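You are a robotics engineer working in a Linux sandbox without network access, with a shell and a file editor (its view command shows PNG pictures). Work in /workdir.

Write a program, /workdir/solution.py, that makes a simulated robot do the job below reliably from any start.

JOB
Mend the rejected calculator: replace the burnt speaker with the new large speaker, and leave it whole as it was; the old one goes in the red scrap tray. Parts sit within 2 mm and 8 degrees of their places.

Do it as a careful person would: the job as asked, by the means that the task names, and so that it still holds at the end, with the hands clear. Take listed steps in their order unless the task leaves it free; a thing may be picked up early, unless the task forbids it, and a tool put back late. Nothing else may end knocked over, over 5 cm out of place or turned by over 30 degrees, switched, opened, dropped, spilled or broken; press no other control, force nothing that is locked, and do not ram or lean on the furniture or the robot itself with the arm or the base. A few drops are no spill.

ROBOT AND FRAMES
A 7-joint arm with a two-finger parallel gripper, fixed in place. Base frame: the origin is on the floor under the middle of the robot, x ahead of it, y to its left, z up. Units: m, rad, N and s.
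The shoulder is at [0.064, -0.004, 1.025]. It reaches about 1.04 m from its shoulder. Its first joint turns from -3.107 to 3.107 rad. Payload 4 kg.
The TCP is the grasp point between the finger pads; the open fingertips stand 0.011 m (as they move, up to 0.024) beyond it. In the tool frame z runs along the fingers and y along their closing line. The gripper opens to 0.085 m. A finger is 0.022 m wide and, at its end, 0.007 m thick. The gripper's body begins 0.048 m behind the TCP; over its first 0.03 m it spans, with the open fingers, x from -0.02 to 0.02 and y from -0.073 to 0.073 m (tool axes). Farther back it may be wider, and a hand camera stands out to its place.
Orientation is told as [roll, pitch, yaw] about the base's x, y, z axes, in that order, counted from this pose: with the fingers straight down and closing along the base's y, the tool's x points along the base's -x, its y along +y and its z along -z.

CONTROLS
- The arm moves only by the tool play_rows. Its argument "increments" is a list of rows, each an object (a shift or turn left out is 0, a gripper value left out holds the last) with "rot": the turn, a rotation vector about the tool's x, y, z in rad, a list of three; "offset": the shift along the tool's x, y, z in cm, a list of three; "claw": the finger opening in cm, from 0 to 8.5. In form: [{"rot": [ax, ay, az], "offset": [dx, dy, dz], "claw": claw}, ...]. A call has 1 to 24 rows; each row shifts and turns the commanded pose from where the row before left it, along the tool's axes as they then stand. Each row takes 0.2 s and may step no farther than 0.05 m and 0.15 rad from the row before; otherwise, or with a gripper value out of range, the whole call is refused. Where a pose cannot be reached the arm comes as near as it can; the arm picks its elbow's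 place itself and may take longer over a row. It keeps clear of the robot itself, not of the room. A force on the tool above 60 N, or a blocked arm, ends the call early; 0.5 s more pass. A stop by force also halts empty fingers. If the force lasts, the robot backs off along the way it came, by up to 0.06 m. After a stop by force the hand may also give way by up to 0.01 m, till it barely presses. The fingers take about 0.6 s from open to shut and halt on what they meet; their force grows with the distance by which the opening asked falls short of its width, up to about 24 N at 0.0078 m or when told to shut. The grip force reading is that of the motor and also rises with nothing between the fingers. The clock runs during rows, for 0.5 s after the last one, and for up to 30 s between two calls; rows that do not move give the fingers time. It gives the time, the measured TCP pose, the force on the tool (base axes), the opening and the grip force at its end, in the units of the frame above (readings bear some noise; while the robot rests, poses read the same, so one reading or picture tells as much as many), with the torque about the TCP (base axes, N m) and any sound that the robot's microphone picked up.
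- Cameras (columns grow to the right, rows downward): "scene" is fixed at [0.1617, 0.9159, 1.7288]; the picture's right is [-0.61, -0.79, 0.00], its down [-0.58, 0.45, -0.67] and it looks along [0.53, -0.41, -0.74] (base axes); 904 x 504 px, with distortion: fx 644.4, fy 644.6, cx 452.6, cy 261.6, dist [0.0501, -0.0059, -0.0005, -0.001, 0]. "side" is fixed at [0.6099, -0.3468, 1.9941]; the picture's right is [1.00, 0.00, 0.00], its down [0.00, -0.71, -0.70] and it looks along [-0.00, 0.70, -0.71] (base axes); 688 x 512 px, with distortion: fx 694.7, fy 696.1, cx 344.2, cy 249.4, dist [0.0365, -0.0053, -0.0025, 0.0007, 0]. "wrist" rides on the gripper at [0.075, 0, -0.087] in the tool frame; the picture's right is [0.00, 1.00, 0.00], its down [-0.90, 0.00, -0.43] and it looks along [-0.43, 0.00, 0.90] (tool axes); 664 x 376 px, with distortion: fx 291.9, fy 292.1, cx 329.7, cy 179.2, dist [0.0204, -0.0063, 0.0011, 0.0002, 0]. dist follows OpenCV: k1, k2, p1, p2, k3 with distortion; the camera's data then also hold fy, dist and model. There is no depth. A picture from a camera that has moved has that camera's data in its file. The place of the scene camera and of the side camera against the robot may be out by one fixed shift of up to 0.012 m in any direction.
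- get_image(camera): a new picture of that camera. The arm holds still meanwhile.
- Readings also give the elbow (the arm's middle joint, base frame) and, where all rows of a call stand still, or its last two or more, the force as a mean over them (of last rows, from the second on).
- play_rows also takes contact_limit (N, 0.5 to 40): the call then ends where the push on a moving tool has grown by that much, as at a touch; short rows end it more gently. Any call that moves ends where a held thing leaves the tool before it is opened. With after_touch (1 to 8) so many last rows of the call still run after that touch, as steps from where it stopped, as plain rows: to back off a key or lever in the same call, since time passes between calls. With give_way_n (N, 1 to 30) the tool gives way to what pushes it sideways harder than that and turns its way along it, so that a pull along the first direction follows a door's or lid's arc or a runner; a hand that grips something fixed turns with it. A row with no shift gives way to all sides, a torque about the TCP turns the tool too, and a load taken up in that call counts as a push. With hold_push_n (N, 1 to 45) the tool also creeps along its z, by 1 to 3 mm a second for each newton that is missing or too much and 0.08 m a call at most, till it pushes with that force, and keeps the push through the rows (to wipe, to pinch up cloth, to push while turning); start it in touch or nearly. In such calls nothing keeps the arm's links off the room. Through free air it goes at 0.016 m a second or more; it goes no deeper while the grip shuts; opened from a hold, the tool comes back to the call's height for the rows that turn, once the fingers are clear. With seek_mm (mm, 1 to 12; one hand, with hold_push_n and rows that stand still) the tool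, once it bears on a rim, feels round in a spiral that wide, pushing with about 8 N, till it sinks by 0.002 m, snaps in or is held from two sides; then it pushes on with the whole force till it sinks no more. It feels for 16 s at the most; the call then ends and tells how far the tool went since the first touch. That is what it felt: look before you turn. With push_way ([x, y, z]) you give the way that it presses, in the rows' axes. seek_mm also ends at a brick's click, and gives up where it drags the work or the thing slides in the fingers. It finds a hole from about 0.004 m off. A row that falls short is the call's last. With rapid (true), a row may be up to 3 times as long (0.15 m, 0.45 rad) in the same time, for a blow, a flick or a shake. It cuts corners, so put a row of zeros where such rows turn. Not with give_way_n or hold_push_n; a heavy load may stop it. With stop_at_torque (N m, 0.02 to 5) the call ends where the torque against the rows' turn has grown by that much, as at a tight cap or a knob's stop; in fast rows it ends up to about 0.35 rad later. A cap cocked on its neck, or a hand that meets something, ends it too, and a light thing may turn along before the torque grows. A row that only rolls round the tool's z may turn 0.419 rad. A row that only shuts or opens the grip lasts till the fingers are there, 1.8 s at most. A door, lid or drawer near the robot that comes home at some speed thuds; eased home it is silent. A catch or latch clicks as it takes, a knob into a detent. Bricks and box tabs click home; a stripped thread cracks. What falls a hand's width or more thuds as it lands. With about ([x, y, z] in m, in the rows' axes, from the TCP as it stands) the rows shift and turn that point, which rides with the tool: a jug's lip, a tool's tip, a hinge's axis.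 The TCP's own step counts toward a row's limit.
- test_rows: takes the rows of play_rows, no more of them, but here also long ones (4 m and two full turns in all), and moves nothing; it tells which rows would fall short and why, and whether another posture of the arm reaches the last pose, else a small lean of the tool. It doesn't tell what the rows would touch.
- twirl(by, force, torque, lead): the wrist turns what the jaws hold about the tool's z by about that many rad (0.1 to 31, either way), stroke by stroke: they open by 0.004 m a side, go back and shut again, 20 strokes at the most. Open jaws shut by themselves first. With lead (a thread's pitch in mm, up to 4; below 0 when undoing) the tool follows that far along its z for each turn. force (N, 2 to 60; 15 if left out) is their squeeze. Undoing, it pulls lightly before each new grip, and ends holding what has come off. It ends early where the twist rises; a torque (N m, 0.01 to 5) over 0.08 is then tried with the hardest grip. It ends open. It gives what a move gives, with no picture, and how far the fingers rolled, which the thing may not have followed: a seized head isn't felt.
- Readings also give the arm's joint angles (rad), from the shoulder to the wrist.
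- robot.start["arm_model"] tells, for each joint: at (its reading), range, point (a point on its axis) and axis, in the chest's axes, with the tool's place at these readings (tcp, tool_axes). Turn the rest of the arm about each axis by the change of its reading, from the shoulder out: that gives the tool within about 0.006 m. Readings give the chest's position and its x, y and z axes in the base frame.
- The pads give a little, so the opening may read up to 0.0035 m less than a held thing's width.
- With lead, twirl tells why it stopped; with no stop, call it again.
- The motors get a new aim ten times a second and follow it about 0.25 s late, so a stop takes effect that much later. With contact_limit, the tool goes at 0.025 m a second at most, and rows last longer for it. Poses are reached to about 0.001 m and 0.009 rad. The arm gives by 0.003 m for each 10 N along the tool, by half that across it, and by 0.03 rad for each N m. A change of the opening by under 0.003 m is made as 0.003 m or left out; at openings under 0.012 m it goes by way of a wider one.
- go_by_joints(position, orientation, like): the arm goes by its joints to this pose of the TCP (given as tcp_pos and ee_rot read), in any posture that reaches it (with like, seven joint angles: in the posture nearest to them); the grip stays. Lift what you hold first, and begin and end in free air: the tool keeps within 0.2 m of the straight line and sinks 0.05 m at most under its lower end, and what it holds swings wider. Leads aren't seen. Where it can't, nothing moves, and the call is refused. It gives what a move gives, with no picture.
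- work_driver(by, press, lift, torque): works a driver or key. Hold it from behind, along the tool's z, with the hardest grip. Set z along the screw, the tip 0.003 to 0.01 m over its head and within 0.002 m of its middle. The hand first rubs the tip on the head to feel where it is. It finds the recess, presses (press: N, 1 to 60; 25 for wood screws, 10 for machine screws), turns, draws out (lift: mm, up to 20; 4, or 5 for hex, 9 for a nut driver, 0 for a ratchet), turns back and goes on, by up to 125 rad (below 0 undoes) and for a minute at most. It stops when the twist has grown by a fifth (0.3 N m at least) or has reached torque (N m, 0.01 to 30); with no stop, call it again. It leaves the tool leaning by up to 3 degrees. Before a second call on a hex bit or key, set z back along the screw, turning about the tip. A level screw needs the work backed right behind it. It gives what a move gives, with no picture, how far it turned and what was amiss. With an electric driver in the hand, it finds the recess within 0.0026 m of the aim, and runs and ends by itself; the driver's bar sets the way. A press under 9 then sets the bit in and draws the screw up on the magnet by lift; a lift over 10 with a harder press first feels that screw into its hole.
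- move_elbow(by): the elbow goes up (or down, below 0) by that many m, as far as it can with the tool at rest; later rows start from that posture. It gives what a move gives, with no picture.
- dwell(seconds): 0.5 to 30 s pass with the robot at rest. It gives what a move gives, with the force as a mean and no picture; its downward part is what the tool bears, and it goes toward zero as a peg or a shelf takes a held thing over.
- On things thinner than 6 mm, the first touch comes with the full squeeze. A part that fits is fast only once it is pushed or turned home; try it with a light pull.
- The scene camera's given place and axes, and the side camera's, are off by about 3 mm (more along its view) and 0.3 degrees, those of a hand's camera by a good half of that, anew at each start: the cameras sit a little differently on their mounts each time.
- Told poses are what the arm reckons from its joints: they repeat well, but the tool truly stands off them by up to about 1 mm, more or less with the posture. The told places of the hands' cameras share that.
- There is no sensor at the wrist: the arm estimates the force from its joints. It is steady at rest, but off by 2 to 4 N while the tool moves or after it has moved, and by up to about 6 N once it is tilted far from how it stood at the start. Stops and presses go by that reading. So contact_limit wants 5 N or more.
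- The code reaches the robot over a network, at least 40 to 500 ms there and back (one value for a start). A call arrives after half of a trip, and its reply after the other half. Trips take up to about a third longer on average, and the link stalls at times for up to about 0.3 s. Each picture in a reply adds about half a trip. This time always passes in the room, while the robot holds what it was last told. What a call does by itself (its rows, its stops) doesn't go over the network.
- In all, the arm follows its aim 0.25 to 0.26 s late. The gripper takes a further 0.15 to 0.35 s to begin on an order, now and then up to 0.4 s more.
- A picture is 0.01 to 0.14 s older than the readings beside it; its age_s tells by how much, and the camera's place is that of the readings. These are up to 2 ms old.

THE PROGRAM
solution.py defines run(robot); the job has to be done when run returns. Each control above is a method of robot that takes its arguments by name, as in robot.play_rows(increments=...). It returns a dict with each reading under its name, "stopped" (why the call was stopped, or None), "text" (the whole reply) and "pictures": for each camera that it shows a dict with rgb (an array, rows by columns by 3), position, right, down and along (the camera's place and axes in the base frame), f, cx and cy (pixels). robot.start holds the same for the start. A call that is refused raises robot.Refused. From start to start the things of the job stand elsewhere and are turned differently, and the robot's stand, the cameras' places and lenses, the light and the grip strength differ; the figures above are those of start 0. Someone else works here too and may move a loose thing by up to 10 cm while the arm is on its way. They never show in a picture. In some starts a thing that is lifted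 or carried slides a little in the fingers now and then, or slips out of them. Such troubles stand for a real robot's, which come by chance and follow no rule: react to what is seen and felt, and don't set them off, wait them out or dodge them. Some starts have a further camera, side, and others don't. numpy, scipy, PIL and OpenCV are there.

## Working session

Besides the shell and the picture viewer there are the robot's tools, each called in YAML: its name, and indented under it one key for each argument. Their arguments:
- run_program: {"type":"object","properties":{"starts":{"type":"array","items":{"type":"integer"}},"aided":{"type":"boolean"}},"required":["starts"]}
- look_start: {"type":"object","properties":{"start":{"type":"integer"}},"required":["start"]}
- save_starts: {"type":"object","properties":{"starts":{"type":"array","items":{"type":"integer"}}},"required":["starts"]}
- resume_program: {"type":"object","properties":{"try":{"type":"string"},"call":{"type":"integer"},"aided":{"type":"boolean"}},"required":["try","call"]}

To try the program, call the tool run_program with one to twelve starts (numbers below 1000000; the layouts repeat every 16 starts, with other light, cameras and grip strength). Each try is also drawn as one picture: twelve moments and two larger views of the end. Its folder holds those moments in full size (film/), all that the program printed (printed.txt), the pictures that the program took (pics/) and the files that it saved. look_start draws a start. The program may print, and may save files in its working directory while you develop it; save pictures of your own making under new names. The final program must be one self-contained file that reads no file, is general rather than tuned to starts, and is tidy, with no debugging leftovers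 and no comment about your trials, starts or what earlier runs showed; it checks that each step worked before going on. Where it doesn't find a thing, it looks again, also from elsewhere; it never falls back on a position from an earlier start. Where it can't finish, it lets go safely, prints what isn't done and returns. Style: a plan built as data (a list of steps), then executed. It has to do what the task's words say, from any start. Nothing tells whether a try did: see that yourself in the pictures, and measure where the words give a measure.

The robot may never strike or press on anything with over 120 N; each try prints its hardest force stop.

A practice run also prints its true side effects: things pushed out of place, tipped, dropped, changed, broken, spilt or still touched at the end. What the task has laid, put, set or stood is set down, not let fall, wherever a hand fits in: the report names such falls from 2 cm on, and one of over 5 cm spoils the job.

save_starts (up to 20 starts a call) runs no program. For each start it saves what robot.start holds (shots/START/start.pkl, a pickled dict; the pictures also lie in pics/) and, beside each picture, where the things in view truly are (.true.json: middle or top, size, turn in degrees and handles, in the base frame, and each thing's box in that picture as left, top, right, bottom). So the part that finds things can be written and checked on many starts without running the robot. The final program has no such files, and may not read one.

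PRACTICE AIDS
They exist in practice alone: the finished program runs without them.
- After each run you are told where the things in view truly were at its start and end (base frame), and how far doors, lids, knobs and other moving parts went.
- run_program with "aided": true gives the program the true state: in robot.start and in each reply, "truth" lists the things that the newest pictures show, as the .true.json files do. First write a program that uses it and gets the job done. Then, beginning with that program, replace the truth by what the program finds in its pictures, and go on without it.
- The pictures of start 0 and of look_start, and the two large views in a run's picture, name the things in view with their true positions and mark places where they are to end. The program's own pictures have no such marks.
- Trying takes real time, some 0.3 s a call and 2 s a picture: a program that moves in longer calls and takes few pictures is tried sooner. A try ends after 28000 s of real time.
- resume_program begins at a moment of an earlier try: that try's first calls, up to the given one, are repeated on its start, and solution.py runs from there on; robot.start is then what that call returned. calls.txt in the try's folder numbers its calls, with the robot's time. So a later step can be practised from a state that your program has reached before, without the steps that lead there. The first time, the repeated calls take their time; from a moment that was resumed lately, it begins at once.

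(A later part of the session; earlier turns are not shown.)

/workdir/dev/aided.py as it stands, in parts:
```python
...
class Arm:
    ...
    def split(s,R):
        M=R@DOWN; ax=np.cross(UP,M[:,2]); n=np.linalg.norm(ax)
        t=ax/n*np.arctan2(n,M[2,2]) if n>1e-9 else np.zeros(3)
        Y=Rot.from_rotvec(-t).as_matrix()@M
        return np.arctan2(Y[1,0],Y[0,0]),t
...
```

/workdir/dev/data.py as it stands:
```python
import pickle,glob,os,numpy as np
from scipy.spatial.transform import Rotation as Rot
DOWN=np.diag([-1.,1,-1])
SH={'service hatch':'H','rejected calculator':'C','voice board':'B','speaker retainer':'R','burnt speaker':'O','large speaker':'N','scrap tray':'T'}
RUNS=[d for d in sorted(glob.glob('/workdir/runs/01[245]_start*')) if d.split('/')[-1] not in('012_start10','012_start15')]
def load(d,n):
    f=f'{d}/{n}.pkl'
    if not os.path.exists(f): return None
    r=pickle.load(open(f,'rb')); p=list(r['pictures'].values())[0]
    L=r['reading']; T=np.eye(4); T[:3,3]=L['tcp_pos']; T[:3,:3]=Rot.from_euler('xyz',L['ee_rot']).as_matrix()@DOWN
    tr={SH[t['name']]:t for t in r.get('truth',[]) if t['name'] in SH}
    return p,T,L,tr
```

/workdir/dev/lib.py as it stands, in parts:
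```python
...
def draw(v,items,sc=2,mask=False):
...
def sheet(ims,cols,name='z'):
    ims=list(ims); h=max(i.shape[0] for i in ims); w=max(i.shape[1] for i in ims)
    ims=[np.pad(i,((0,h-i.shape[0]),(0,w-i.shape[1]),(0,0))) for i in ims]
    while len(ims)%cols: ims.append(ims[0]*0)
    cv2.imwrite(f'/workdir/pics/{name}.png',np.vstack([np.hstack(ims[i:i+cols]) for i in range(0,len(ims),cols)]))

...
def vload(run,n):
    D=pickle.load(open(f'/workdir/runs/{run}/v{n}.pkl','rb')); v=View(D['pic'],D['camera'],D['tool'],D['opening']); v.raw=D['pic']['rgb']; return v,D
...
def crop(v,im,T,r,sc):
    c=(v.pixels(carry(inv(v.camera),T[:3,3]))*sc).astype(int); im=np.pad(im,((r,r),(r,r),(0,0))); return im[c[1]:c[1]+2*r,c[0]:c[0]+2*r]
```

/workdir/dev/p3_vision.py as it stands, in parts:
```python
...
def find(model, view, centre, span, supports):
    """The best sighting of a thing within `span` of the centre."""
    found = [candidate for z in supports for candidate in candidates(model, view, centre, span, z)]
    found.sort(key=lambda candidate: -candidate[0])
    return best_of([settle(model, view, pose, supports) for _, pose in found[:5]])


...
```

View /workdir/pics/z.png

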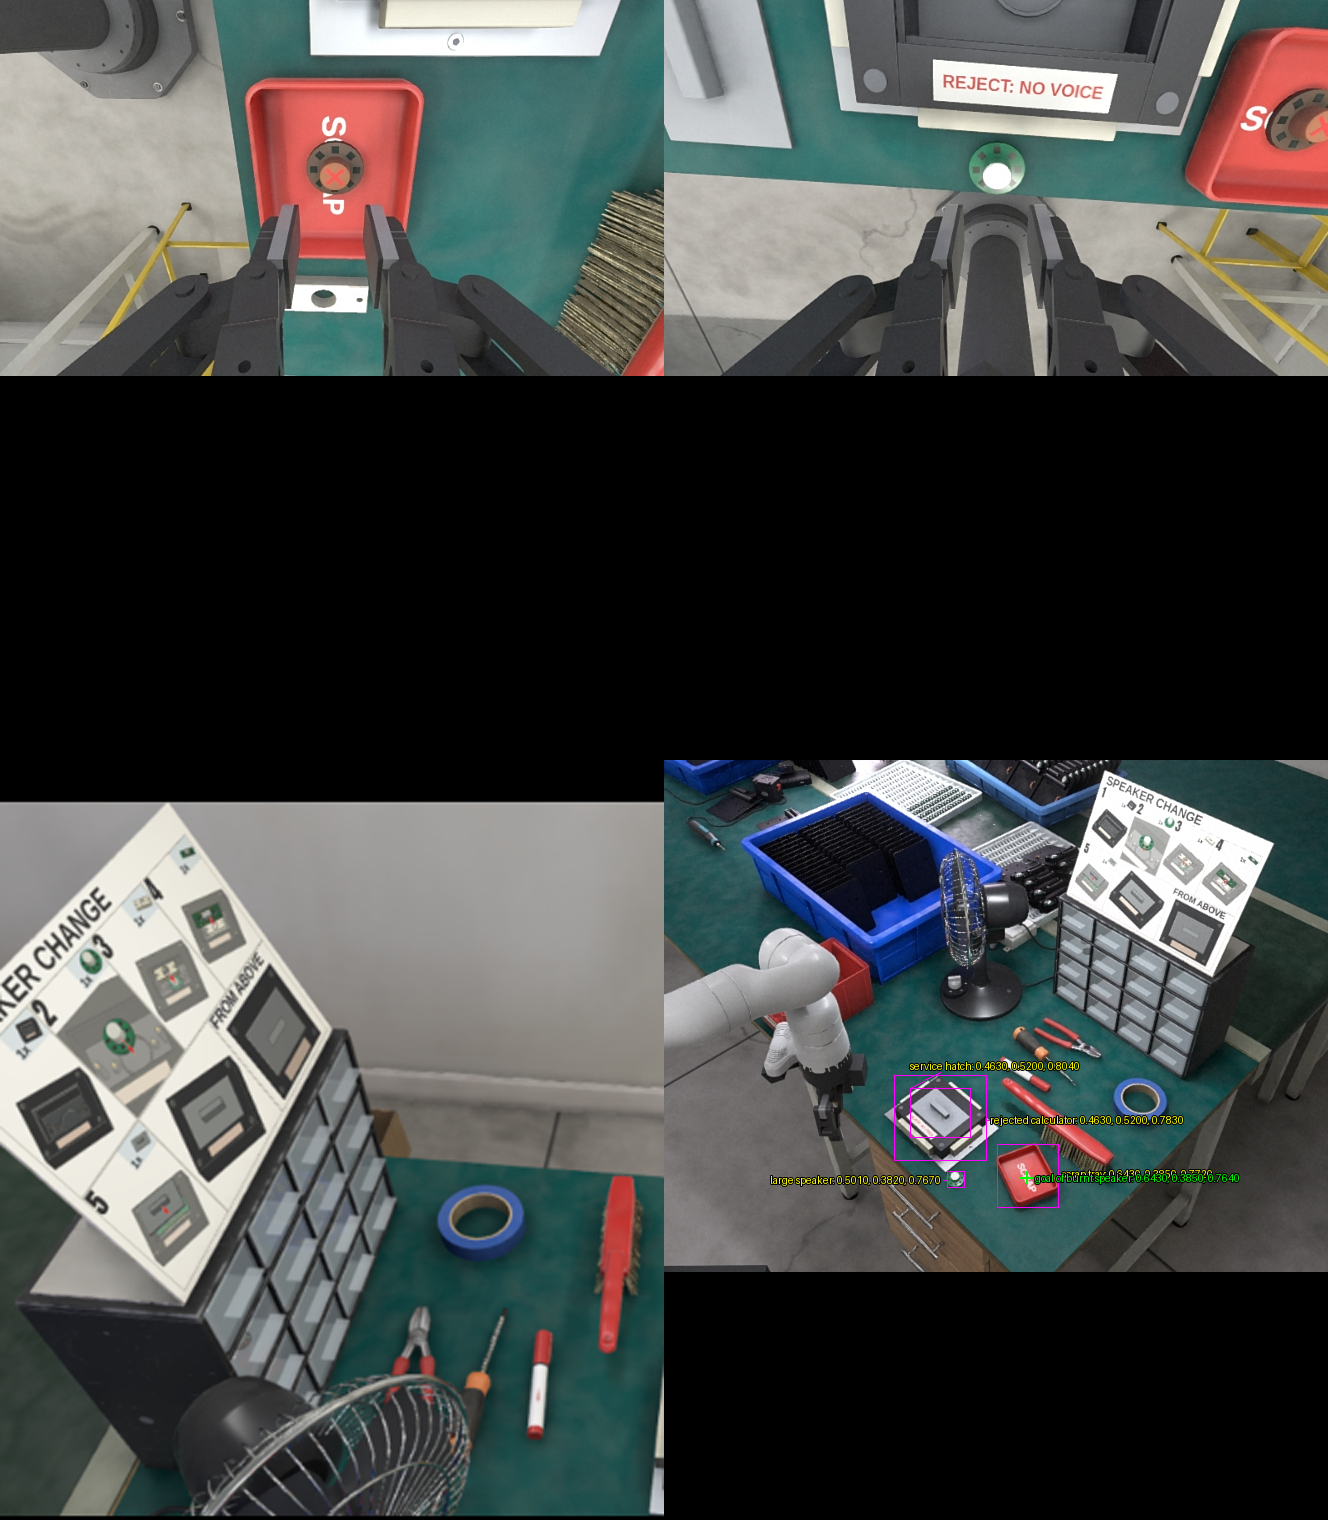

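```bash
cd /workdir && for f in runs/*/log.txt; do python3 - "$f" <<'E'
import sys
L=open(sys.argv[1]).read().splitlines()
for i,l in enumerate(L):
    if 'EXC Dropped' in l and 'sabotage' not in L[i-1] and 'sabotage' not in L[i-2] and 'SAB' not in L[i-1]+L[i-2]:
        arms=[x for x in L[max(0,i-12):i] if ' arm ' in x][-3:]
        nxt=next((x for x in L[i:] if 'resight' in x or 'tumbled' in x),'')
        print(sys.argv[1][5:-8],l.split('the ')[1][:13],' | '.join(x.split()[1]+x[x.index('('):x.index(' y')] for x in arms),'=>',nxt[nxt.find('('):][:45] if '(' in nxt else 'tumbled')
E
done
```

```text
017_start102 retainer slip 115.1(1.0,-0.5,-14.3 | 116.9(1.5,-1.0,14.0 | 119.9(-180.1,53.1,14.9 => (-149.5,41.9,-40.0 y-64.1 l-0.0,-0.0) 
018_start101 voice board s 350.5(-0.5,-0.1,0.1 | 351.9(-0.2,-1.2,16.6 | 353.4(-86.0,-19.4,16.7 => (8.7,-52.3,8.5 y-21.3 l11.1,-8.8) 
018_start103 hatch slipped 149.6(-271.6,-59.6,-2.0 | 150.9(-271.8,-60.3,19.3 | 153.9(14.1,-54.2,20.9 => (-37.7,-34.7,-33.4 y-93.0 l-12.4,9.0) 
019_start107 voice board s 77.3(0.2,1.0,2.7 | 78.6(-0.2,0.7,16.4 | 81.2(-196.2,-56.3,16.2 => (-195.1,-47.1,-36.0 y-88.4 l-0.0,-0.0)  TRUE(
020_start117 retainer slip 114.1(0.4,0.9,14.2 | 117.4(-216.5,63.4,14.0 | 119.4(-216.1,64.8,-28.6 => (-215.5,63.5,-40.0 y-90.2 l0.0,-0.0) 
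020_start117 retainer slip 217.4(-216.7,62.9,-38.0 | 218.9(-216.8,63.2,14.5 | 221.1(-77.7,23.1,15.3 => (-115.8,18.9,-40.0 y-90.8 l0.0,-0.0) 
025_start5 burnt speaker 833.2(151.0,5.5,-33.3 | 834.9(151.0,5.4,-33.3 | 836.2(150.8,5.5,33.3 => tumbled
027_start123 voice board s 88.8(0.3,0.7,-0.4 | 90.4(0.3,0.2,16.5 | 92.8(-159.7,-44.8,17.3 => tumbled
029_start123 voice board s 224.5(-294.4,-78.1,-35.2 | 226.5(-294.9,-78.4,61.8 | 230.3(-270.9,-76.8,90.3 => tumbled
029_start123 voice board s 374.2(-282.1,-74.8,-35.2 | 376.2(-282.0,-74.7,-35.0 | 378.2(-281.4,-74.3,62.1 => tumbled
033_start3 voice board s 82.6(-0.2,-0.1,-0.4 | 84.2(-0.2,0.3,16.0 | 87.3(-248.1,-51.3,14.8 => (-242.3,-52.2,-40.0 y-86.2 l-0.0,0.0)  TRUE(-
034_start5 voice board s 91.5(0.2,0.1,-9.2 | 92.3(0.3,0.8,-7.8 | 93.5(0.3,0.7,-0.2 => (0.9,0.2,-14.0 y-0.0 l0.0,-0.0)  TRUE(-0.3,0.
036_start134 retainer slip 130.9(0.1,0.7,-14.6 | 133.0(-0.1,0.9,14.4 | 136.3(-212.7,65.3,14.5 => (-189.6,56.8,-40.0 y-80.6 l0.0,-0.0) 
036_start134 retainer slip 154.8(-211.4,64.7,14.0 | 156.8(-212.1,64.8,-29.5 | 157.5(-212.3,64.9,-29.0 => (-212.3,64.5,-40.0 y-89.7 l0.0,-0.0) 
036_start145 new speaker s 165.0(181.8,-54.8,-34.6 | 166.5(181.4,-55.0,16.5 | 168.7(0.3,0.4,17.8 => tumbled
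```

```bash
cd /workdir && awk '/STEP put the new/{p=1} /STEP put the ret/{p=0} p' runs/036_start145/log.txt | grep -vE "look|settle" | cut -c1-170 | sed -n 5,60p
```

```text
119  160.4    arm (182.0,-54.2,-15.3 y17.5 l-0.1,-0.1) lag -0.0 F[-0.8  1.6  0.5] op 28.9 q7 2.22 dev -0.08  
120  160.4  resight new speaker True (181.3,-54.7,-40.0 y62.3 l0.0,0.0) 
121  162.5    arm (181.3,-54.9,-35.1 y17.5 l-0.1,-0.1) lag 0.2 F[-0.6  1.6  1.5] op 28.3 q7 2.21 dev -0.09  
122  165.0    arm (181.8,-54.8,-34.6 y17.1 l0.0,-0.1) lag 0.6 F[-1.5  0.8  3. ] op 18.1 q7 2.21 dev -0.09  
123  166.5    arm (181.4,-55.0,16.5 y17.1 l0.0,-0.1) lag -0.9 F[-0.3  1.6  0.3] op 18.1 q7 2.23 dev -0.07  
124  168.7    arm (0.3,0.4,17.8 y0.1 l0.1,-0.4) lag 0.0 F[-0.4  2.4 -0.8] op 7.6 q7 1.66 dev -0.03  stopped in row 8: the held thing left the tool; the commanded pose is 
124  168.7 EXC Dropped the new speaker slipped out of the fingers
125  169.9    arm (0.5,-0.1,24.9 y0.1 l0.2,-0.4) lag -0.1 F[-0.2  2.1  0. ] op 0.0 q7 1.66 dev -0.02  
126  171.2    arm (0.5,-0.1,24.7 y0.1 l0.1,-0.4) lag -0.2 F[-0.2  2.   0. ] op 28.9 q7 1.66 dev -0.02  
126  171.2  grip new speaker [0.  0.  4.7] turn 0 w 18 op 29 odd 0.00 awk 0.00
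127  172.4    arm (0.2,0.7,37.2 y0.1 l0.2,-0.4) lag 0.1 F[-0.6  1.7  0.4] op 28.9 q7 1.66 dev -0.02  
128  173.5    arm (0.2,0.5,37.0 y0.1 l0.1,-0.4) lag -0.1 F[-0.6  1.7  0.5] op 28.9 q7 1.66 dev -0.02  
129  173.5  find (10.2,8.2,-39.2 y74.7 l28.2,-14.1) m 0.33 s 0.63
130  176.0    arm (0.3,0.5,37.1 y0.1 l0.1,-0.4) lag 0.0 F[-0.6  1.7  0.4] op 85.1 q7 1.66 dev -0.02  
131  177.2    arm (0.7,0.1,44.7 y0.1 l0.2,-0.4) lag -0.3 F[0.1 2.3 0.8] op 85.1 q7 1.66 dev -0.03  
132  178.5    arm (-0.3,0.0,90.0 y-6.3 l-0.1,0.0) lag 0.0 F[-1.1  1.2  1.2] op 85.1 q7 1.56 dev -0.01  
133  178.5  find (-0.3,7.0,-24.2 y68.3 l37.4,-12.3) m 0.48 s 0.60
134  185.5    arm (-0.5,0.4,90.1 y173.5 l0.1,-0.2) lag 0.1 F[-0.8  1.8  1. ] op 85.1 q7 -1.27 dev 0.30  
135  185.5  find (-247.3,-86.3,-40.0 y75.8 l0.0,0.0) m 0.35 s 0.58
136  192.6    arm (-249.7,-60.3,174.6 y-0.1 l-0.0,-0.1) lag -0.4 F[0.  0.7 0.9] op 85.1 q7 1.22 dev -0.03  
137  193.5    arm (-249.8,-60.4,174.4 y-0.3 l0.0,0.0) lag -0.6 F[-0.1  0.3  1.1] op 85.1 q7 1.22 dev -0.03  
138  193.5  find (16.3,10.8,-32.3 y82.3 l37.3,-13.0) m 0.42 s 0.63
139  197.5    arm (20.4,-20.3,173.8 y-0.1 l-0.1,0.0) lag -1.2 F[-0.8  2.1  0.2] op 85.1 q7 1.71 dev -0.01  
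140  197.5  find (-0.0,5.5,-32.7 y63.1 l-21.6,-5.5) m 0.39 s 0.63
141  201.1    arm (200.2,-40.1,175.1 y-0.1 l0.0,0.0) lag 0.1 F[-0.3  1.7  1.9] op 85.1 q7 2.01 dev -0.00  
142  201.1  find (295.8,-37.1,-36.0 y63.3 l0.0,0.0) m 0.00 s 0.63
142  201.1  find underside (-3.8,5.1,-13.0 y-77.1 l40.3,-13.5) m 0.83 s 0.80
142  201.1 EXC Moved the new speaker has tumbled over
143  205.2    arm (199.9,-40.0,175.1 y-0.1 l0.0,0.0) lag 0.0 F[-0.2  1.5  1.9] op 47.1 q7 2.01 dev -0.00  
143  205.2  grip new speaker [0.5 0.  4.7] turn 0 w 36 op 47 odd 1.00 awk 3.43
144  209.3    arm (0.4,17.8,24.1 y-108.4 l-15.0,5.9) lag -0.9 F[ 0.3  0.6 -0.1] op 47.1 q7 -0.13 dev 0.08  
145  212.2    arm (-4.3,4.7,-22.2 y-108.4 l-19.0,6.6) lag 0.1 F[0.7 1.9 2.1] op 47.1 q7 -0.14 dev 0.08  
146  214.0    arm (-4.2,4.7,-22.3 y-108.4 l-19.0,6.6) lag -0.1 F[0.6 1.4 1.6] op 35.2 q7 -0.14 dev 0.08  
147  215.8    arm (-3.9,5.0,42.1 y-108.5 l-17.0,6.3) lag 0.1 F[ 0.7  1.7 -0.3] op 35.2 q7 -0.14 dev 0.08  
148  218.3    arm (160.4,-72.5,42.1 y-68.1 l-0.1,-0.2) lag 0.1 F[-0.7  1.7 -0.9] op 35.2 q7 0.88 dev 0.09  
149  220.7    arm (160.0,-72.2,42.2 y-68.3 l53.8,21.4) lag 0.2 F[-3.7  1.9 -1.4] op 35.2 q7 2.12 dev 1.34  
150  223.9    arm (160.0,-71.8,-16.6 y-68.3 l53.8,21.5) lag -0.6 F[-3.4  3.8  1.2] op 35.2 q7 2.19 dev 1.40  
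151  225.0    arm (160.1,-71.8,-20.3 y-68.2 l53.8,21.5) lag 0.0 F[-2.4  2.8  1.3] op 35.2 q7 2.19 dev 1.40  
152  226.2    arm (160.4,-72.5,-24.4 y-68.2 l53.7,21.6) lag -0.1 F[-3.2  3.   1.7] op 35.2 q7 2.19 dev 1.41  
153  227.3    arm (159.6,-72.0,-26.9 y-68.2 l53.9,21.7) lag 1.4 F[-3.3  4.   3.4] op 35.2 q7 2.20 dev 1.41  
154  228.4    arm (159.7,-72.0,-27.0 y-68.1 l54.2,21.7) lag 5.3 F[-4.4  2.2  9.8] op 35.2 q7 2.20 dev 1.41  
154  228.4  sink 1.0
155  229.3    arm (159.8,-71.8,-27.0 y-68.1 l54.3,21.7) lag 5.3 F[-4.   2.6  9.7] op 35.2 q7 2.20 dev 1.41  
156  230.2    arm (159.8,-71.7,-26.9 y-68.3 l54.0,21.6) lag 0.6 F[-3.7  2.2  3.8] op 35.2 q7 2.19 dev 1.41  
157  231.6    arm (159.8,-71.6,-28.1 y-68.3 l54.0,21.6) lag -0.6 F[-3.9  2.3  1.6] op 47.1 q7 2.19 dev 1.41  
158  232.9    arm (159.3,-71.6,42.5 y-68.3 l53.8,21.5) lag 0.0 F[-1.8  2.5 -0.1] op 47.1 q7 2.07 dev 1.29  
159  235.2    arm (160.9,-72.0,42.7 y-68.5 l0.2,-0.0) lag 0.7 F[-0.2  1.7  1.7] op 46.7 q7 0.87 dev 0.09  
160  236.6    arm (160.3,-71.4,42.0 y-68.2 l0.1,-0.1) lag -0.0 F[-0.5  2.3  0.2] op 29.3 q7 0.87 dev 0.09  
160  236.6  grip new speaker [0.  0.  4.7] turn 45 w 18 op 29 odd 0.00 awk 0.11
161  238.7    arm (159.9,-71.7,25.0 y-23.2 l0.1,-0.2) lag 0.0 F[-0.9  3.3  0.6] op 29.3 q7 1.55 dev -0.02  
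162  238.7  find (164.8,-86.0,-36.0 y56.3 l0.0,0.0) m 0.97 s 0.61
162  238.7  resight new speaker False (164.8,-86.0,-36.0 y-78.7 l0.0,0.0) 
162  238.7 EXC Moved the new speaker is not where it was
162  238.7  grip new speaker [0.  0.  4.7] turn 0 w 18 op 29 odd 0.00 awk 0.33
163  241.8    arm (165.1,-85.4,25.0 y-78.7 l0.1,0.0) lag 0.0 F[-0.3  1.7  0.8] op 29.3 q7 0.74 dev 0.12  
164  241.8  resight new speaker False (166.1,-87.2,-40.0 y-78.7 l0.0,0.0) 
```

run_program:
  starts: [146,147,148,149,150,151,152,153,154,155,156,157]

```text
start 146: the program ran to its end; ended at 293 s after 222 calls; force stops 0; side effects: none; picture: runs/037_start146/film.png
truly, at the start (base frame, m): large speaker middle [0.486, 0.338, 0.767], turned 91.0 degrees; service hatch middle [0.428, 0.485, 0.804], turned -45.0 degrees; red scrap tray top [0.597, 0.293, 0.764], turned -54.0 degrees; rejected calculator middle [0.428, 0.485, 0.783], turned -45.0 degrees; scrap tray middle [0.597, 0.293, 0.772], turned -54.0 degrees
truly, at the end (base frame, m): large speaker middle [0.428, 0.484, 0.777], turned 90.0 degrees; speaker retainer middle [0.427, 0.484, 0.779], turned -45.0 degrees; voice board middle [0.441, 0.5, 0.785], turned -45.0 degrees; service hatch middle [0.275, 0.571, 0.768], turned -135.0 degrees; burnt speaker middle [0.599, 0.298, 0.771], turned -54.0 degrees; red scrap tray top [0.598, 0.293, 0.764], turned -54.0 degrees; scrap tray middle [0.598, 0.293, 0.772], turned -54.0 degrees; hand brush middle [0.665, 0.453, 0.799], turned -42.0 degrees; rejected calculator middle [0.427, 0.484, 0.783], turned -45.0 degrees; marker pen middle [0.608, 0.608, 0.769], turned -39.0 degrees; cross screwdriver middle [0.657, 0.658, 0.775], turned -49.0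 degrees; masking tape middle [0.855, 0.531, 0.772], turned -45.0 degrees
truly, parts that move: desk fan vanes turns from 0 (shut) to 180 (open) degrees: 0 at the start, 0 to 0 on the way, 0 at the end; desk fan speed dial turns from 0 (shut) to 120 (open) degrees: 0 at the start, 0 to 0 on the way, 0 at the end; top drawer unit drawer slides from 0 (shut) to 455 (open) mm: 0 at the start, 0 to 0 on the way, 0 at the end; third left small parts cabinet drawer slides from 0 (shut) to 125 (open) mm: 0 at the start, 0 to 0 on the way, 0 at the end; bottom left small parts cabinet drawer slides from 0 (shut) to 125 (open) mm: 0 at the start, 0 to 0 on the way, 0 at the end
take the hatch off: the hatch slipped out of the fingers
take the hatch off: the hatch is not where it was
take the hatch off: the hatch is not where it was
put the retainer back: the retainer is not where it was
put the voice board back: the voice board slipped out of the fingers
Stopped, because the voice board is nowhere to be seen. Not done: put the voice board back; put the hatch back; take the hand away.
calls 222 pics 54 t 292 cpu 30

start 147: the program ran to its end; ended at 278 s after 221 calls; force stops 0; side effects: none; picture: runs/037_start147/film.png
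truly, at the start (base frame, m): large speaker middle [0.562, 0.314, 0.767], turned 135.0 degrees; service hatch middle [0.498, 0.485, 0.804], turned -45.0 degrees; red scrap tray top [0.709, 0.288, 0.764], turned -33.0 degrees; scrap tray middle [0.709, 0.288, 0.772], turned -33.0 degrees
truly, at the end (base frame, m): large speaker middle [0.498, 0.484, 0.777], turned -134.0 degrees; service hatch middle [0.498, 0.484, 0.804], turned -45.0 degrees; burnt speaker middle [0.709, 0.288, 0.771], turned -33.0 degrees; red scrap tray top [0.709, 0.288, 0.764], turned -33.0 degrees; rejected calculator middle [0.498, 0.484, 0.783], turned -45.0 degrees; marker pen middle [0.679, 0.608, 0.769], turned -39.0 degrees; hand brush middle [0.735, 0.453, 0.799], turned -42.0 degrees; cross screwdriver middle [0.728, 0.658, 0.775], turned -49.0 degrees; scrap tray middle [0.709, 0.288, 0.772], turned -33.0 degrees; pliers middle [0.781, 0.708, 0.768], turned -37.0 degrees; desk fan vanes middle [0.536, 0.878, 1.025], turned to 0.0 degrees (shut 0.0, open 180.0); desk fan speed dial middle [0.508, 0.873, 0.807], turned to 0.0 degrees (shut 0.0, open 120.0); desk fan middle [0.577, 0.885, 0.959], turned -80.0 degrees
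truly, parts that move: desk fan vanes turns from 0 (shut) to 180 (open) degrees: 0 at the start, 0 to 0 on the way, 0 at the end; desk fan speed dial turns from 0 (shut) to 120 (open) degrees: 0 at the start, 0 to 0 on the way, 0 at the end; top drawer unit drawer slides from 0 (shut) to 455 (open) mm: 0 at the start, 0 to 0 on the way, 0 at the end
put the new speaker in: the new speaker is not where it was
The calculator has its new speaker and is whole again; the burnt one is in the scrap tray.
calls 221 pics 53 t 278 cpu 10

start 148: the program ran to its end; ended at 261 s after 225 calls; force stops 0; side effects: none; picture: runs/037_start148/film.png
truly, at the start (base frame, m): large speaker middle [0.539, 0.33, 0.767], turned 27.0 degrees; service hatch middle [0.463, 0.52, 0.804], turned -45.0 degrees; red scrap tray top [0.614, 0.412, 0.764], turned -90.0 degrees
truly, at the end (base frame, m): large speaker middle [0.464, 0.52, 0.777], turned 90.0 degrees; service hatch middle [0.463, 0.52, 0.804], turned -45.0 degrees; burnt speaker middle [0.614, 0.412, 0.771], turned -46.0 degrees; red scrap tray top [0.614, 0.413, 0.764], turned -90.0 degrees; rejected calculator middle [0.463, 0.52, 0.783], turned -45.0 degrees; scrap tray middle [0.614, 0.413, 0.772], turned -90.0 degrees; marker pen middle [0.643, 0.644, 0.769], turned -39.0 degrees; hand brush middle [0.7, 0.488, 0.799], turned -42.0 degrees; cross screwdriver middle [0.693, 0.693, 0.775], turned -49.0 degrees; pliers middle [0.745, 0.743, 0.768], turned -37.0 degrees; desk fan vanes middle [0.501, 0.913, 1.025], turned to 0.0 degrees (shut 0.0, open 180.0); desk fan speed dial middle [0.473, 0.908, 0.807], turned to 0.0 degrees (shut 0.0, open 120.0); desk fan middle [0.542, 0.92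, 0.959], turned -80.0 degrees
truly, parts that move: desk fan vanes turns from 0 (shut) to 180 (open) degrees: 0 at the start, 0 to 0 on the way, 0 at the end; desk fan speed dial turns from 0 (shut) to 120 (open) degrees: 0 at the start, 0 to 0 on the way, 0 at the end; top drawer unit drawer slides from 0 (shut) to 455 (open) mm: 0 at the start, 0 to 0 on the way, 0 at the end
The calculator has its new speaker and is whole again; the burnt one is in the scrap tray.
calls 225 pics 52 t 261 cpu 8

start 149: the program ran to its end; ended at 250 s after 210 calls; force stops 0; side effects: none; picture: runs/037_start149/film.png
truly, at the start (base frame, m): large speaker middle [0.434, 0.295, 0.767], turned 1.0 degrees; service hatch middle [0.392, 0.449, 0.804], turned -45.0 degrees; red scrap tray top [0.567, 0.235, 0.764], turned -27.0 degrees; rejected calculator middle [0.392, 0.449, 0.783], turned -45.0 degrees; scrap tray middle [0.567, 0.235, 0.772], turned -27.0 degrees; hand brush middle [0.629, 0.417, 0.799], turned -42.0 degrees
truly, at the end (base frame, m): large speaker middle [0.392, 0.449, 0.777], turned 90.0 degrees; service hatch middle [0.392, 0.449, 0.804], turned -45.0 degrees; burnt speaker middle [0.568, 0.237, 0.771], turned -27.0 degrees; red scrap tray top [0.567, 0.235, 0.764], turned -27.0 degrees; rejected calculator middle [0.392, 0.449, 0.783], turned -45.0 degrees; marker pen middle [0.573, 0.573, 0.769], turned -39.0 degrees; hand brush middle [0.629, 0.417, 0.799], turned -42.0 degrees; scrap tray middle [0.567, 0.235, 0.772], turned -27.0 degrees; cross screwdriver middle [0.622, 0.622, 0.775], turned -49.0 degrees; pliers middle [0.675, 0.672, 0.768], turned -37.0 degrees; desk fan vanes middle [0.43, 0.842, 1.025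], turned to 0.0 degrees (shut 0.0, open 180.0); desk fan speed dial middle [0.402, 0.837, 0.807], turned to 0.0 degrees (shut 0.0, open 120.0); desk fan middle [0.471, 0.85, 0.959], turned -80.0 degrees
truly, parts that move: desk fan vanes turns from 0 (shut) to 180 (open) degrees: 0 at the start, 0 to 0 on the way, 0 at the end; desk fan speed dial turns from 0 (shut) to 120 (open) degrees: 0 at the start, 0 to 0 on the way, 0 at the end; top drawer unit drawer slides from 0 (shut) to 455 (open) mm: 0 at the start, 0 to 0 on the way, 0 at the end
The calculator has its new speaker and is whole again; the burnt one is in the scrap tray.
calls 210 pics 49 t 250 cpu 9

start 150: the program ran to its end; ended at 331 s after 224 calls; force stops 0; side effects: none; picture: runs/037_start150/film.png
truly, at the start (base frame, m): large speaker middle [0.52, 0.276, 0.767], turned -174.0 degrees; service hatch middle [0.463, 0.449, 0.804], turned -45.0 degrees; red scrap tray top [0.63, 0.329, 0.764], turned -173.0 degrees; scrap tray middle [0.63, 0.329, 0.772], turned -173.0 degrees; rejected calculator middle [0.463, 0.449, 0.783], turned -45.0 degrees; hand brush middle [0.7, 0.417, 0.799], turned -42.0 degrees
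truly, at the end (base frame, m): large speaker middle [0.463, 0.448, 0.777], turned -90.0 degrees; service hatch middle [0.463, 0.449, 0.804], turned -45.0 degrees; burnt speaker middle [0.63, 0.328, 0.771], turned -37.0 degrees; red scrap tray top [0.63, 0.329, 0.764], turned -173.0 degrees; rejected calculator middle [0.463, 0.449, 0.783], turned -45.0 degrees; scrap tray middle [0.63, 0.329, 0.772], turned -173.0 degrees; marker pen middle [0.643, 0.573, 0.769], turned -39.0 degrees; hand brush middle [0.7, 0.417, 0.799], turned -42.0 degrees; cross screwdriver middle [0.693, 0.623, 0.775], turned -49.0 degrees; pliers middle [0.745, 0.672, 0.768], turned -37.0 degrees; desk fan vanes middle [0.501, 0.842, 1.025], turned to 0.0 degrees (shut 0.0, open 180.0); desk fan speed dial middle [0.473, 0.837, 0.807], turned to 0.0 degrees (shut 0.0, open 120.0); desk fan middle [0.542, 0.85, 0.959], turned -80.0 degrees
truly, parts that move: desk fan vanes turns from 0 (shut) to 180 (open) degrees: 0 at the start, 0 to 0 on the way, 0 at the end; desk fan speed dial turns from 0 (shut) to 120 (open) degrees: 0 at the start, 0 to 0 on the way, 0 at the end; top drawer unit drawer slides from 0 (shut) to 455 (open) mm: 0 at the start, 0 to 0 on the way, 0 at the end
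The calculator has its new speaker and is whole again; the burnt one is in the scrap tray.
calls 224 pics 49 t 330 cpu 13

start 151: the program ran to its end; ended at 261 s after 218 calls; force stops 0; side effects: none; picture: runs/037_start151/film.png
truly, at the start (base frame, m): large speaker middle [0.601, 0.352, 0.767], turned 114.0 degrees; service hatch middle [0.534, 0.52, 0.804], turned -45.0 degrees; red scrap tray top [0.703, 0.424, 0.764], turned -49.0 degrees
truly, at the end (base frame, m): large speaker middle [0.534, 0.52, 0.777], turned 136.0 degrees; service hatch middle [0.534, 0.52, 0.804], turned -45.0 degrees; burnt speaker middle [0.702, 0.424, 0.771], turned -49.0 degrees; red scrap tray top [0.703, 0.424, 0.764], turned -49.0 degrees; rejected calculator middle [0.534, 0.52, 0.783], turned -45.0 degrees; scrap tray middle [0.703, 0.424, 0.772], turned -49.0 degrees; marker pen middle [0.714, 0.644, 0.769], turned -39.0 degrees; hand brush middle [0.771, 0.488, 0.799], turned -42.0 degrees; cross screwdriver middle [0.763, 0.693, 0.775], turned -49.0 degrees; pliers middle [0.816, 0.743, 0.768], turned -37.0 degrees; desk fan vanes middle [0.572, 0.913, 1.025], turned to 0.0 degrees (shut 0.0, open 180.0); desk fan speed dial middle [0.543, 0.908, 0.807], turned to 0.0 degrees (shut 0.0, open 120.0); desk fan middle [0.613, 0.92, 0.959], turned -80.0 degrees
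truly, parts that move: desk fan vanes turns from 0 (shut) to 180 (open) degrees: 0 at the start, 0 to 0 on the way, 0 at the end; desk fan speed dial turns from 0 (shut) to 120 (open) degrees: 0 at the start, 0 to 0 on the way, 0 at the end; top drawer unit drawer slides from 0 (shut) to 455 (open) mm: 0 at the start, 0 to 0 on the way, 0 at the end
The calculator has its new speaker and is whole again; the burnt one is in the scrap tray.
calls 218 pics 49 t 261 cpu 8

start 152: the program ran to its end; ended at 281 s after 222 calls; force stops 0; side effects: none; picture: runs/037_start152/film.png
truly, at the start (base frame, m): large speaker middle [0.543, 0.316, 0.767], turned -105.0 degrees; service hatch middle [0.428, 0.414, 0.804], turned -45.0 degrees; red scrap tray top [0.62, 0.235, 0.764], turned -26.0 degrees; rejected calculator middle [0.428, 0.414, 0.783], turned -45.0 degrees; red reject bin middle [0.106, 0.743, 0.822], turned -45.0 degrees
truly, at the end (base frame, m): large speaker middle [0.428, 0.414, 0.777], turned -91.0 degrees; service hatch middle [0.428, 0.414, 0.804], turned -45.0 degrees; burnt speaker middle [0.619, 0.239, 0.771], turned -25.0 degrees; red scrap tray top [0.62, 0.235, 0.764], turned -26.0 degrees; rejected calculator middle [0.428, 0.414, 0.783], turned -45.0 degrees; marker pen middle [0.608, 0.538, 0.769], turned -39.0 degrees; hand brush middle [0.665, 0.382, 0.799], turned -42.0 degrees; scrap tray middle [0.62, 0.235, 0.772], turned -26.0 degrees; cross screwdriver middle [0.657, 0.587, 0.775], turned -49.0 degrees; pliers middle [0.71, 0.637, 0.768], turned -37.0 degrees; desk fan vanes middle [0.466, 0.807, 1.025], turned to 0.0 degrees (shut 0.0, open 180.0); desk fan speed dial middle [0.437, 0.802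, 0.807], turned to 0.0 degrees (shut 0.0, open 120.0); desk fan middle [0.507, 0.814, 0.959], turned -80.0 degrees
truly, parts that move: desk fan vanes turns from 0 (shut) to 180 (open) degrees: 0 at the start, 0 to 0 on the way, 0 at the end; desk fan speed dial turns from 0 (shut) to 120 (open) degrees: 0 at the start, 0 to 0 on the way, 0 at the end; top drawer unit drawer slides from 0 (shut) to 455 (open) mm: 0 at the start, 0 to 0 on the way, 0 at the end
The calculator has its new speaker and is whole again; the burnt one is in the scrap tray.
calls 222 pics 50 t 281 cpu 8

start 153: the program ran to its end; ended at 247 s after 218 calls; force stops 0; side effects: none; picture: runs/037_start153/film.png
truly, at the start (base frame, m): large speaker middle [0.525, 0.361, 0.767], turned -32.0 degrees; service hatch middle [0.463, 0.52, 0.804], turned -45.0 degrees; red scrap tray top [0.642, 0.405, 0.764], turned -60.0 degrees; rejected calculator middle [0.463, 0.52, 0.783], turned -45.0 degrees; scrap tray middle [0.642, 0.405, 0.772], turned -60.0 degrees
truly, at the end (base frame, m): large speaker middle [0.463, 0.519, 0.777], turned -1.0 degrees; service hatch middle [0.463, 0.519, 0.804], turned -45.0 degrees; burnt speaker middle [0.64, 0.404, 0.771], turned -61.0 degrees; red scrap tray top [0.642, 0.405, 0.764], turned -60.0 degrees; rejected calculator middle [0.463, 0.519, 0.783], turned -45.0 degrees; scrap tray middle [0.642, 0.405, 0.772], turned -60.0 degrees; marker pen middle [0.643, 0.643, 0.769], turned -39.0 degrees; hand brush middle [0.7, 0.488, 0.799], turned -42.0 degrees; cross screwdriver middle [0.693, 0.693, 0.775], turned -49.0 degrees; pliers middle [0.746, 0.743, 0.768], turned -37.0 degrees; desk fan vanes middle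 [0.501, 0.913, 1.025], turned to 0.0 degrees (shut 0.0, open 180.0); desk fan speed dial middle [0.473, 0.908, 0.807], turned to 0.0 degrees (shut 0.0, open 120.0); desk fan middle [0.542, 0.92, 0.959], turned -80.0 degrees
truly, parts that move: desk fan vanes turns from 0 (shut) to 180 (open) degrees: 0 at the start, 0 to 0 on the way, 0 at the end; desk fan speed dial turns from 0 (shut) to 120 (open) degrees: 0 at the start, 0 to 0 on the way, 0 at the end; top drawer unit drawer slides from 0 (shut) to 455 (open) mm: 0 at the start, 0 to 0 on the way, 0 at the end
The calculator has its new speaker and is whole again; the burnt one is in the scrap tray.
calls 218 pics 52 t 247 cpu 9

start 154: the program ran to its end; ended at 298 s after 215 calls; force stops 0; side effects: none; picture: runs/037_start154/film.png
truly, at the start (base frame, m): large speaker middle [0.566, 0.342, 0.767], turned -70.0 degrees; service hatch middle [0.499, 0.484, 0.804], turned -45.0 degrees; red scrap tray top [0.659, 0.272, 0.764], turned -59.0 degrees; scrap tray middle [0.659, 0.272, 0.772], turned -59.0 degrees
truly, at the end (base frame, m): large speaker middle [0.499, 0.485, 0.777], turned -45.0 degrees; service hatch middle [0.498, 0.484, 0.804], turned -45.0 degrees; burnt speaker middle [0.654, 0.269, 0.771], turned -72.0 degrees; red scrap tray top [0.659, 0.272, 0.764], turned -59.0 degrees; rejected calculator middle [0.498, 0.484, 0.783], turned -45.0 degrees; marker pen middle [0.679, 0.608, 0.769], turned -39.0 degrees; hand brush middle [0.736, 0.452, 0.799], turned -42.0 degrees; scrap tray middle [0.659, 0.272, 0.772], turned -59.0 degrees; cross screwdriver middle [0.728, 0.658, 0.775], turned -49.0 degrees; pliers middle [0.781, 0.708, 0.768],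 turned -37.0 degrees; desk fan vanes middle [0.537, 0.877, 1.025], turned to 0.0 degrees (shut 0.0, open 180.0); desk fan speed dial middle [0.508, 0.873, 0.807], turned to 0.0 degrees (shut 0.0, open 120.0); desk fan middle [0.578, 0.885, 0.959], turned -80.0 degrees
truly, parts that move: desk fan vanes turns from 0 (shut) to 180 (open) degrees: 0 at the start, 0 to 0 on the way, 0 at the end; desk fan speed dial turns from 0 (shut) to 120 (open) degrees: 0 at the start, 0 to 0 on the way, 0 at the end; top drawer unit drawer slides from 0 (shut) to 455 (open) mm: 0 at the start, 0 to 0 on the way, 0 at the end
The calculator has its new speaker and is whole again; the burnt one is in the scrap tray.
calls 215 pics 50 t 297 cpu 9

start 155: the program ran to its end; ended at 259 s after 221 calls; force stops 0; side effects: none; picture: runs/037_start155/film.png
truly, at the start (base frame, m): large speaker middle [0.553, 0.381, 0.767], turned -6.0 degrees; service hatch middle [0.498, 0.555, 0.804], turned -45.0 degrees; red scrap tray top [0.696, 0.406, 0.764], turned -71.0 degrees
truly, at the end (base frame, m): large speaker middle [0.497, 0.555, 0.777], turned 45.0 degrees; service hatch middle [0.498, 0.555, 0.804], turned -45.0 degrees; burnt speaker middle [0.696, 0.406, 0.771], turned -25.0 degrees; red scrap tray top [0.696, 0.406, 0.764], turned -71.0 degrees; rejected calculator middle [0.498, 0.555, 0.783], turned -45.0 degrees; marker pen middle [0.679, 0.679, 0.769], turned -39.0 degrees; hand brush middle [0.735, 0.523, 0.799], turned -42.0 degrees; scrap tray middle [0.696, 0.406, 0.772], turned -71.0 degrees; cross screwdriver middle [0.728, 0.729, 0.775], turned -49.0 degrees; pliers middle [0.781, 0.779, 0.768], turned -37.0 degrees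; desk fan vanes middle [0.536, 0.948, 1.025], turned to 0.0 degrees (shut 0.0, open 180.0); desk fan speed dial middle [0.508, 0.943, 0.807], turned to 0.0 degrees (shut 0.0, open 120.0); desk fan middle [0.577, 0.956, 0.959], turned -80.0 degrees
truly, parts that move: desk fan vanes turns from 0 (shut) to 180 (open) degrees: 0 at the start, 0 to 0 on the way, 0 at the end; desk fan speed dial turns from 0 (shut) to 120 (open) degrees: 0 at the start, 0 to 0 on the way, 0 at the end
The calculator has its new speaker and is whole again; the burnt one is in the scrap tray.
calls 221 pics 49 t 259 cpu 13

start 156: the program ran to its end; ended at 265 s after 212 calls; force stops 0; side effects: none; picture: runs/037_start156/film.png
truly, at the start (base frame, m): large speaker middle [0.523, 0.384, 0.767], turned -47.0 degrees; service hatch middle [0.569, 0.485, 0.804], turned -45.0 degrees; red scrap tray top [0.678, 0.358, 0.764], turned -38.0 degrees
truly, at the end (base frame, m): large speaker middle [0.568, 0.484, 0.777], turned 46.0 degrees; service hatch middle [0.569, 0.484, 0.804], turned -45.0 degrees; burnt speaker middle [0.677, 0.359, 0.771], turned -38.0 degrees; red scrap tray top [0.678, 0.358, 0.764], turned -38.0 degrees; rejected calculator middle [0.569, 0.484, 0.783], turned -45.0 degrees; scrap tray middle [0.678, 0.358, 0.772], turned -38.0 degrees; marker pen middle [0.749, 0.608, 0.769], turned -39.0 degrees; hand brush middle [0.806, 0.453, 0.799], turned -42.0 degrees; cross screwdriver middle [0.799, 0.658, 0.775], turned -49.0 degrees; pliers middle [0.851, 0.708, 0.768], turned -37.0 degrees; desk fan vanes middle [0.607, 0.878, 1.025], turned to 0.0 degrees (shut 0.0, open 180.0); desk fan speed dial middle [0.579, 0.873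, 0.807], turned to 0.0 degrees (shut 0.0, open 120.0); desk fan middle [0.648, 0.885, 0.959], turned -80.0 degrees
truly, parts that move: desk fan vanes turns from 0 (shut) to 180 (open) degrees: 0 at the start, 0 to 0 on the way, 0 at the end; desk fan speed dial turns from 0 (shut) to 120 (open) degrees: 0 at the start, 0 to 0 on the way, 0 at the end; top drawer unit drawer slides from 0 (shut) to 455 (open) mm: 0 at the start, 0 to 0 on the way, 0 at the end
The calculator has its new speaker and is whole again; the burnt one is in the scrap tray.
calls 212 pics 49 t 265 cpu 9

start 157: the program ran to its end; ended at 273 s after 231 calls; force stops 0; side effects: none; picture: runs/037_start157/film.png
truly, at the start (base frame, m): large speaker middle [0.495, 0.362, 0.767], turned -90.0 degrees; service hatch middle [0.392, 0.449, 0.804], turned -45.0 degrees; red scrap tray top [0.562, 0.278, 0.764], turned 25.0 degrees; scrap tray middle [0.562, 0.278, 0.772], turned 25.0 degrees; hand brush middle [0.629, 0.417, 0.799], turned -42.0 degrees; rejected calculator middle [0.392, 0.449, 0.783], turned -45.0 degrees
truly, at the end (base frame, m): large speaker middle [0.391, 0.449, 0.777], turned -90.0 degrees; service hatch middle [0.392, 0.449, 0.804], turned -45.0 degrees; burnt speaker middle [0.564, 0.28, 0.771], turned -66.0 degrees; red scrap tray top [0.562, 0.278, 0.764], turned 25.0 degrees; rejected calculator middle [0.392, 0.449, 0.783], turned -45.0 degrees; marker pen middle [0.573, 0.573, 0.769], turned -39.0 degrees; hand brush middle [0.629, 0.417, 0.799], turned -42.0 degrees; scrap tray middle [0.562, 0.278, 0.772], turned 25.0 degrees; cross screwdriver middle [0.622, 0.622, 0.775], turned -49.0 degrees; pliers middle [0.675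, 0.672, 0.768], turned -37.0 degrees; desk fan vanes middle [0.43, 0.842, 1.025], turned to 0.0 degrees (shut 0.0, open 180.0); desk fan speed dial middle [0.402, 0.837, 0.807], turned to 0.0 degrees (shut 0.0, open 120.0); desk fan middle [0.471, 0.85, 0.959], turned -80.0 degrees
truly, parts that move: desk fan vanes turns from 0 (shut) to 180 (open) degrees: 0 at the start, 0 to 0 on the way, 0 at the end; desk fan speed dial turns from 0 (shut) to 120 (open) degrees: 0 at the start, 0 to 0 on the way, 0 at the end; top drawer unit drawer slides from 0 (shut) to 455 (open) mm: 0 at the start, 0 to 0 on the way, 0 at the end
take the hatch off: the hatch slipped out of the fingers
take the hatch off: the hatch is not where it was
The calculator has its new speaker and is whole again; the burnt one is in the scrap tray.
calls 231 pics 55 t 273 cpu 13
```

```bash
cd /workdir && awk '/STEP put the voice/{p=1} p' runs/037_start146/log.txt | cut -c1-170 | sed -n 8,50p; cat > /tmp/a.py <<'E'
exec(open('/workdir/dev/lib.py').read())
ims=[]
for n in range(48,54):
    v,D=vload('037_start146',n); im=draw(v,[],2); ims.append(crop(v,im,D['case'],220,2))
sheet(ims,3)
E
python3 /tmp/a.py
```

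```text
199  239.2    arm (-252.0,-50.6,-21.0 y-89.9 l0.1,-0.3) lag -0.8 F[ 0.2 -0.6  0.4] op 26.7 q7 -0.40 dev 0.15  
200  239.2    look wrist 47
200  239.2  settle (-252.3,-50.9,-40.0 y-89.9 l-0.0,0.0) m 0.92 s 0.78
200  239.2  resight voice board True (-252.3,-50.9,-40.0 y-89.9 l-0.0,0.0) 
201  240.8    arm (-251.6,-50.9,-36.6 y-89.9 l0.1,-0.3) lag -0.4 F[-0.6 -1.1  0.9] op 26.7 q7 -0.40 dev 0.15  
202  242.0    arm (-252.0,-50.3,-35.6 y-89.9 l0.3,-0.2) lag 0.8 F[-0.8 -0.5  1.3] op 15.9 q7 -0.40 dev 0.15  
203  243.4    arm (-251.9,-50.9,17.1 y-89.9 l0.1,-0.3) lag 0.5 F[-1.6  0.7 -0.8] op 15.9 q7 -0.41 dev 0.13  
204  246.5    arm (-1.2,-0.7,17.2 y-0.2 l0.1,0.2) lag 0.0 F[-0.4 -2.8  0.2] op 0.0 q7 1.38 dev -0.05  stopped in row 13: the held thing left the tool; the commanded pose 
204  246.5 EXC Dropped the voice board slipped out of the fingers
205  247.6    arm (-1.2,-0.6,24.8 y-0.2 l0.1,0.1) lag -0.2 F[-1.7 -3.   0.9] op 0.0 q7 1.38 dev -0.05  
206  248.8    arm (-1.2,-0.6,24.8 y-0.2 l0.1,0.1) lag -0.1 F[-1.7 -3.   0.8] op 26.7 q7 1.38 dev -0.05  
206  248.8  grip voice board [0.  0.  3.8] turn 0 w 16 op 27 odd 0.00 awk 0.00
207  249.8    arm (-1.1,-0.9,33.1 y-0.2 l0.1,0.1) lag 0.5 F[-0.1 -2.5 -0.5] op 26.7 q7 1.38 dev -0.05  
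208  250.8    arm (-1.1,-0.9,32.8 y-0.2 l0.1,0.1) lag 0.2 F[-0.1 -2.5 -0.4] op 26.7 q7 1.38 dev -0.05  
209  250.8    look wrist 48
209  250.8  settle (3.0,-1.1,6.2 y-3.5 l-7.7,-25.4) m 0.18 s 0.81
209  250.8  find (-1.2,17.1,-18.7 y179.9 l-39.5,-0.4) m 0.60 s 0.84
210  254.0    arm (-0.8,-1.0,32.0 y-0.2 l0.1,0.1) lag -0.7 F[-0.4 -2.3  0.3] op 85.3 q7 1.38 dev -0.05  
211  255.0    arm (0.1,-0.2,44.5 y-0.2 l0.1,0.1) lag -0.5 F[-0.7 -1.   2.3] op 85.3 q7 1.38 dev -0.05  
212  256.2    arm (-0.8,-0.3,90.1 y8.0 l0.0,-0.2) lag 0.1 F[-2.1  0.   0.6] op 85.3 q7 1.51 dev -0.06  
213  256.2    look wrist 49
213  256.2  find (-1.2,16.9,-19.2 y179.7 l-39.9,-0.6) m 0.58 s 1.00
214  265.0    arm (-0.9,-0.8,90.3 y-172.1 l0.1,0.2) lag 0.3 F[ 0.5 -1.6  1.9] op 85.3 q7 -1.31 dev 0.27  
215  265.0    look wrist 50
215  265.0  find (-2.0,17.1,-18.4 y180.0 l-39.2,-0.1) m 0.56 s 1.00
216  273.6    arm (-250.0,-60.4,175.8 y-0.0 l0.2,-0.1) lag 0.8 F[-1.2 -0.6  2.5] op 85.3 q7 1.00 dev -0.02  
217  273.6    look wrist 51
217  273.6  find (18.9,20.1,-35.0 y178.9 l-37.8,-1.1) m 0.36 s 1.00
218  279.2    arm (21.0,-20.0,175.4 y-0.2 l0.2,-0.1) lag 0.4 F[-2.7  0.4  0.7] op 85.3 q7 1.44 dev -0.02  
219  279.2    look wrist 52
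219  279.2  find (-1.3,17.2,-20.6 y179.7 l-38.8,-0.8) m 0.54 s 1.00
220  284.4    arm (200.0,-39.8,175.2 y-0.2 l0.2,-0.1) lag 0.2 F[-0.3 -1.   1.1] op 85.3 q7 1.75 dev -0.02  
221  284.4    look wrist 53
221  284.4  find (412.6,-130.8,-40.0 y156.9 l0.0,0.0) m 0.00 s 1.00
221  284.4  find (1.7,10.8,-31.3 y177.4 l-44.1,-4.1) m 0.52 s 1.00
221  284.4  find (-4.2,21.7,-40.0 y179.9 l0.0,0.0) m 0.33 s 1.00
221  284.4  find (24.9,15.7,-45.8 y178.5 l-39.1,-1.6) m 0.46 s 1.00
221  284.4  find (-0.7,15.2,-29.8 y179.6 l-30.5,-1.5) m 0.38 s 1.00
221  284.4  find (183.4,-2.3,-40.0 y80.8 l0.0,0.0) m 0.24 s 1.00
221  284.4 EXC Unfinished the voice board is nowhere to be seen
222  292.5    arm (200.2,-39.9,119.8 y-0.2 l0.1,-0.1) lag -0.2 F[-2.1 -0.4  2.9] op 85.3 q7 1.76 dev -0.01  
```

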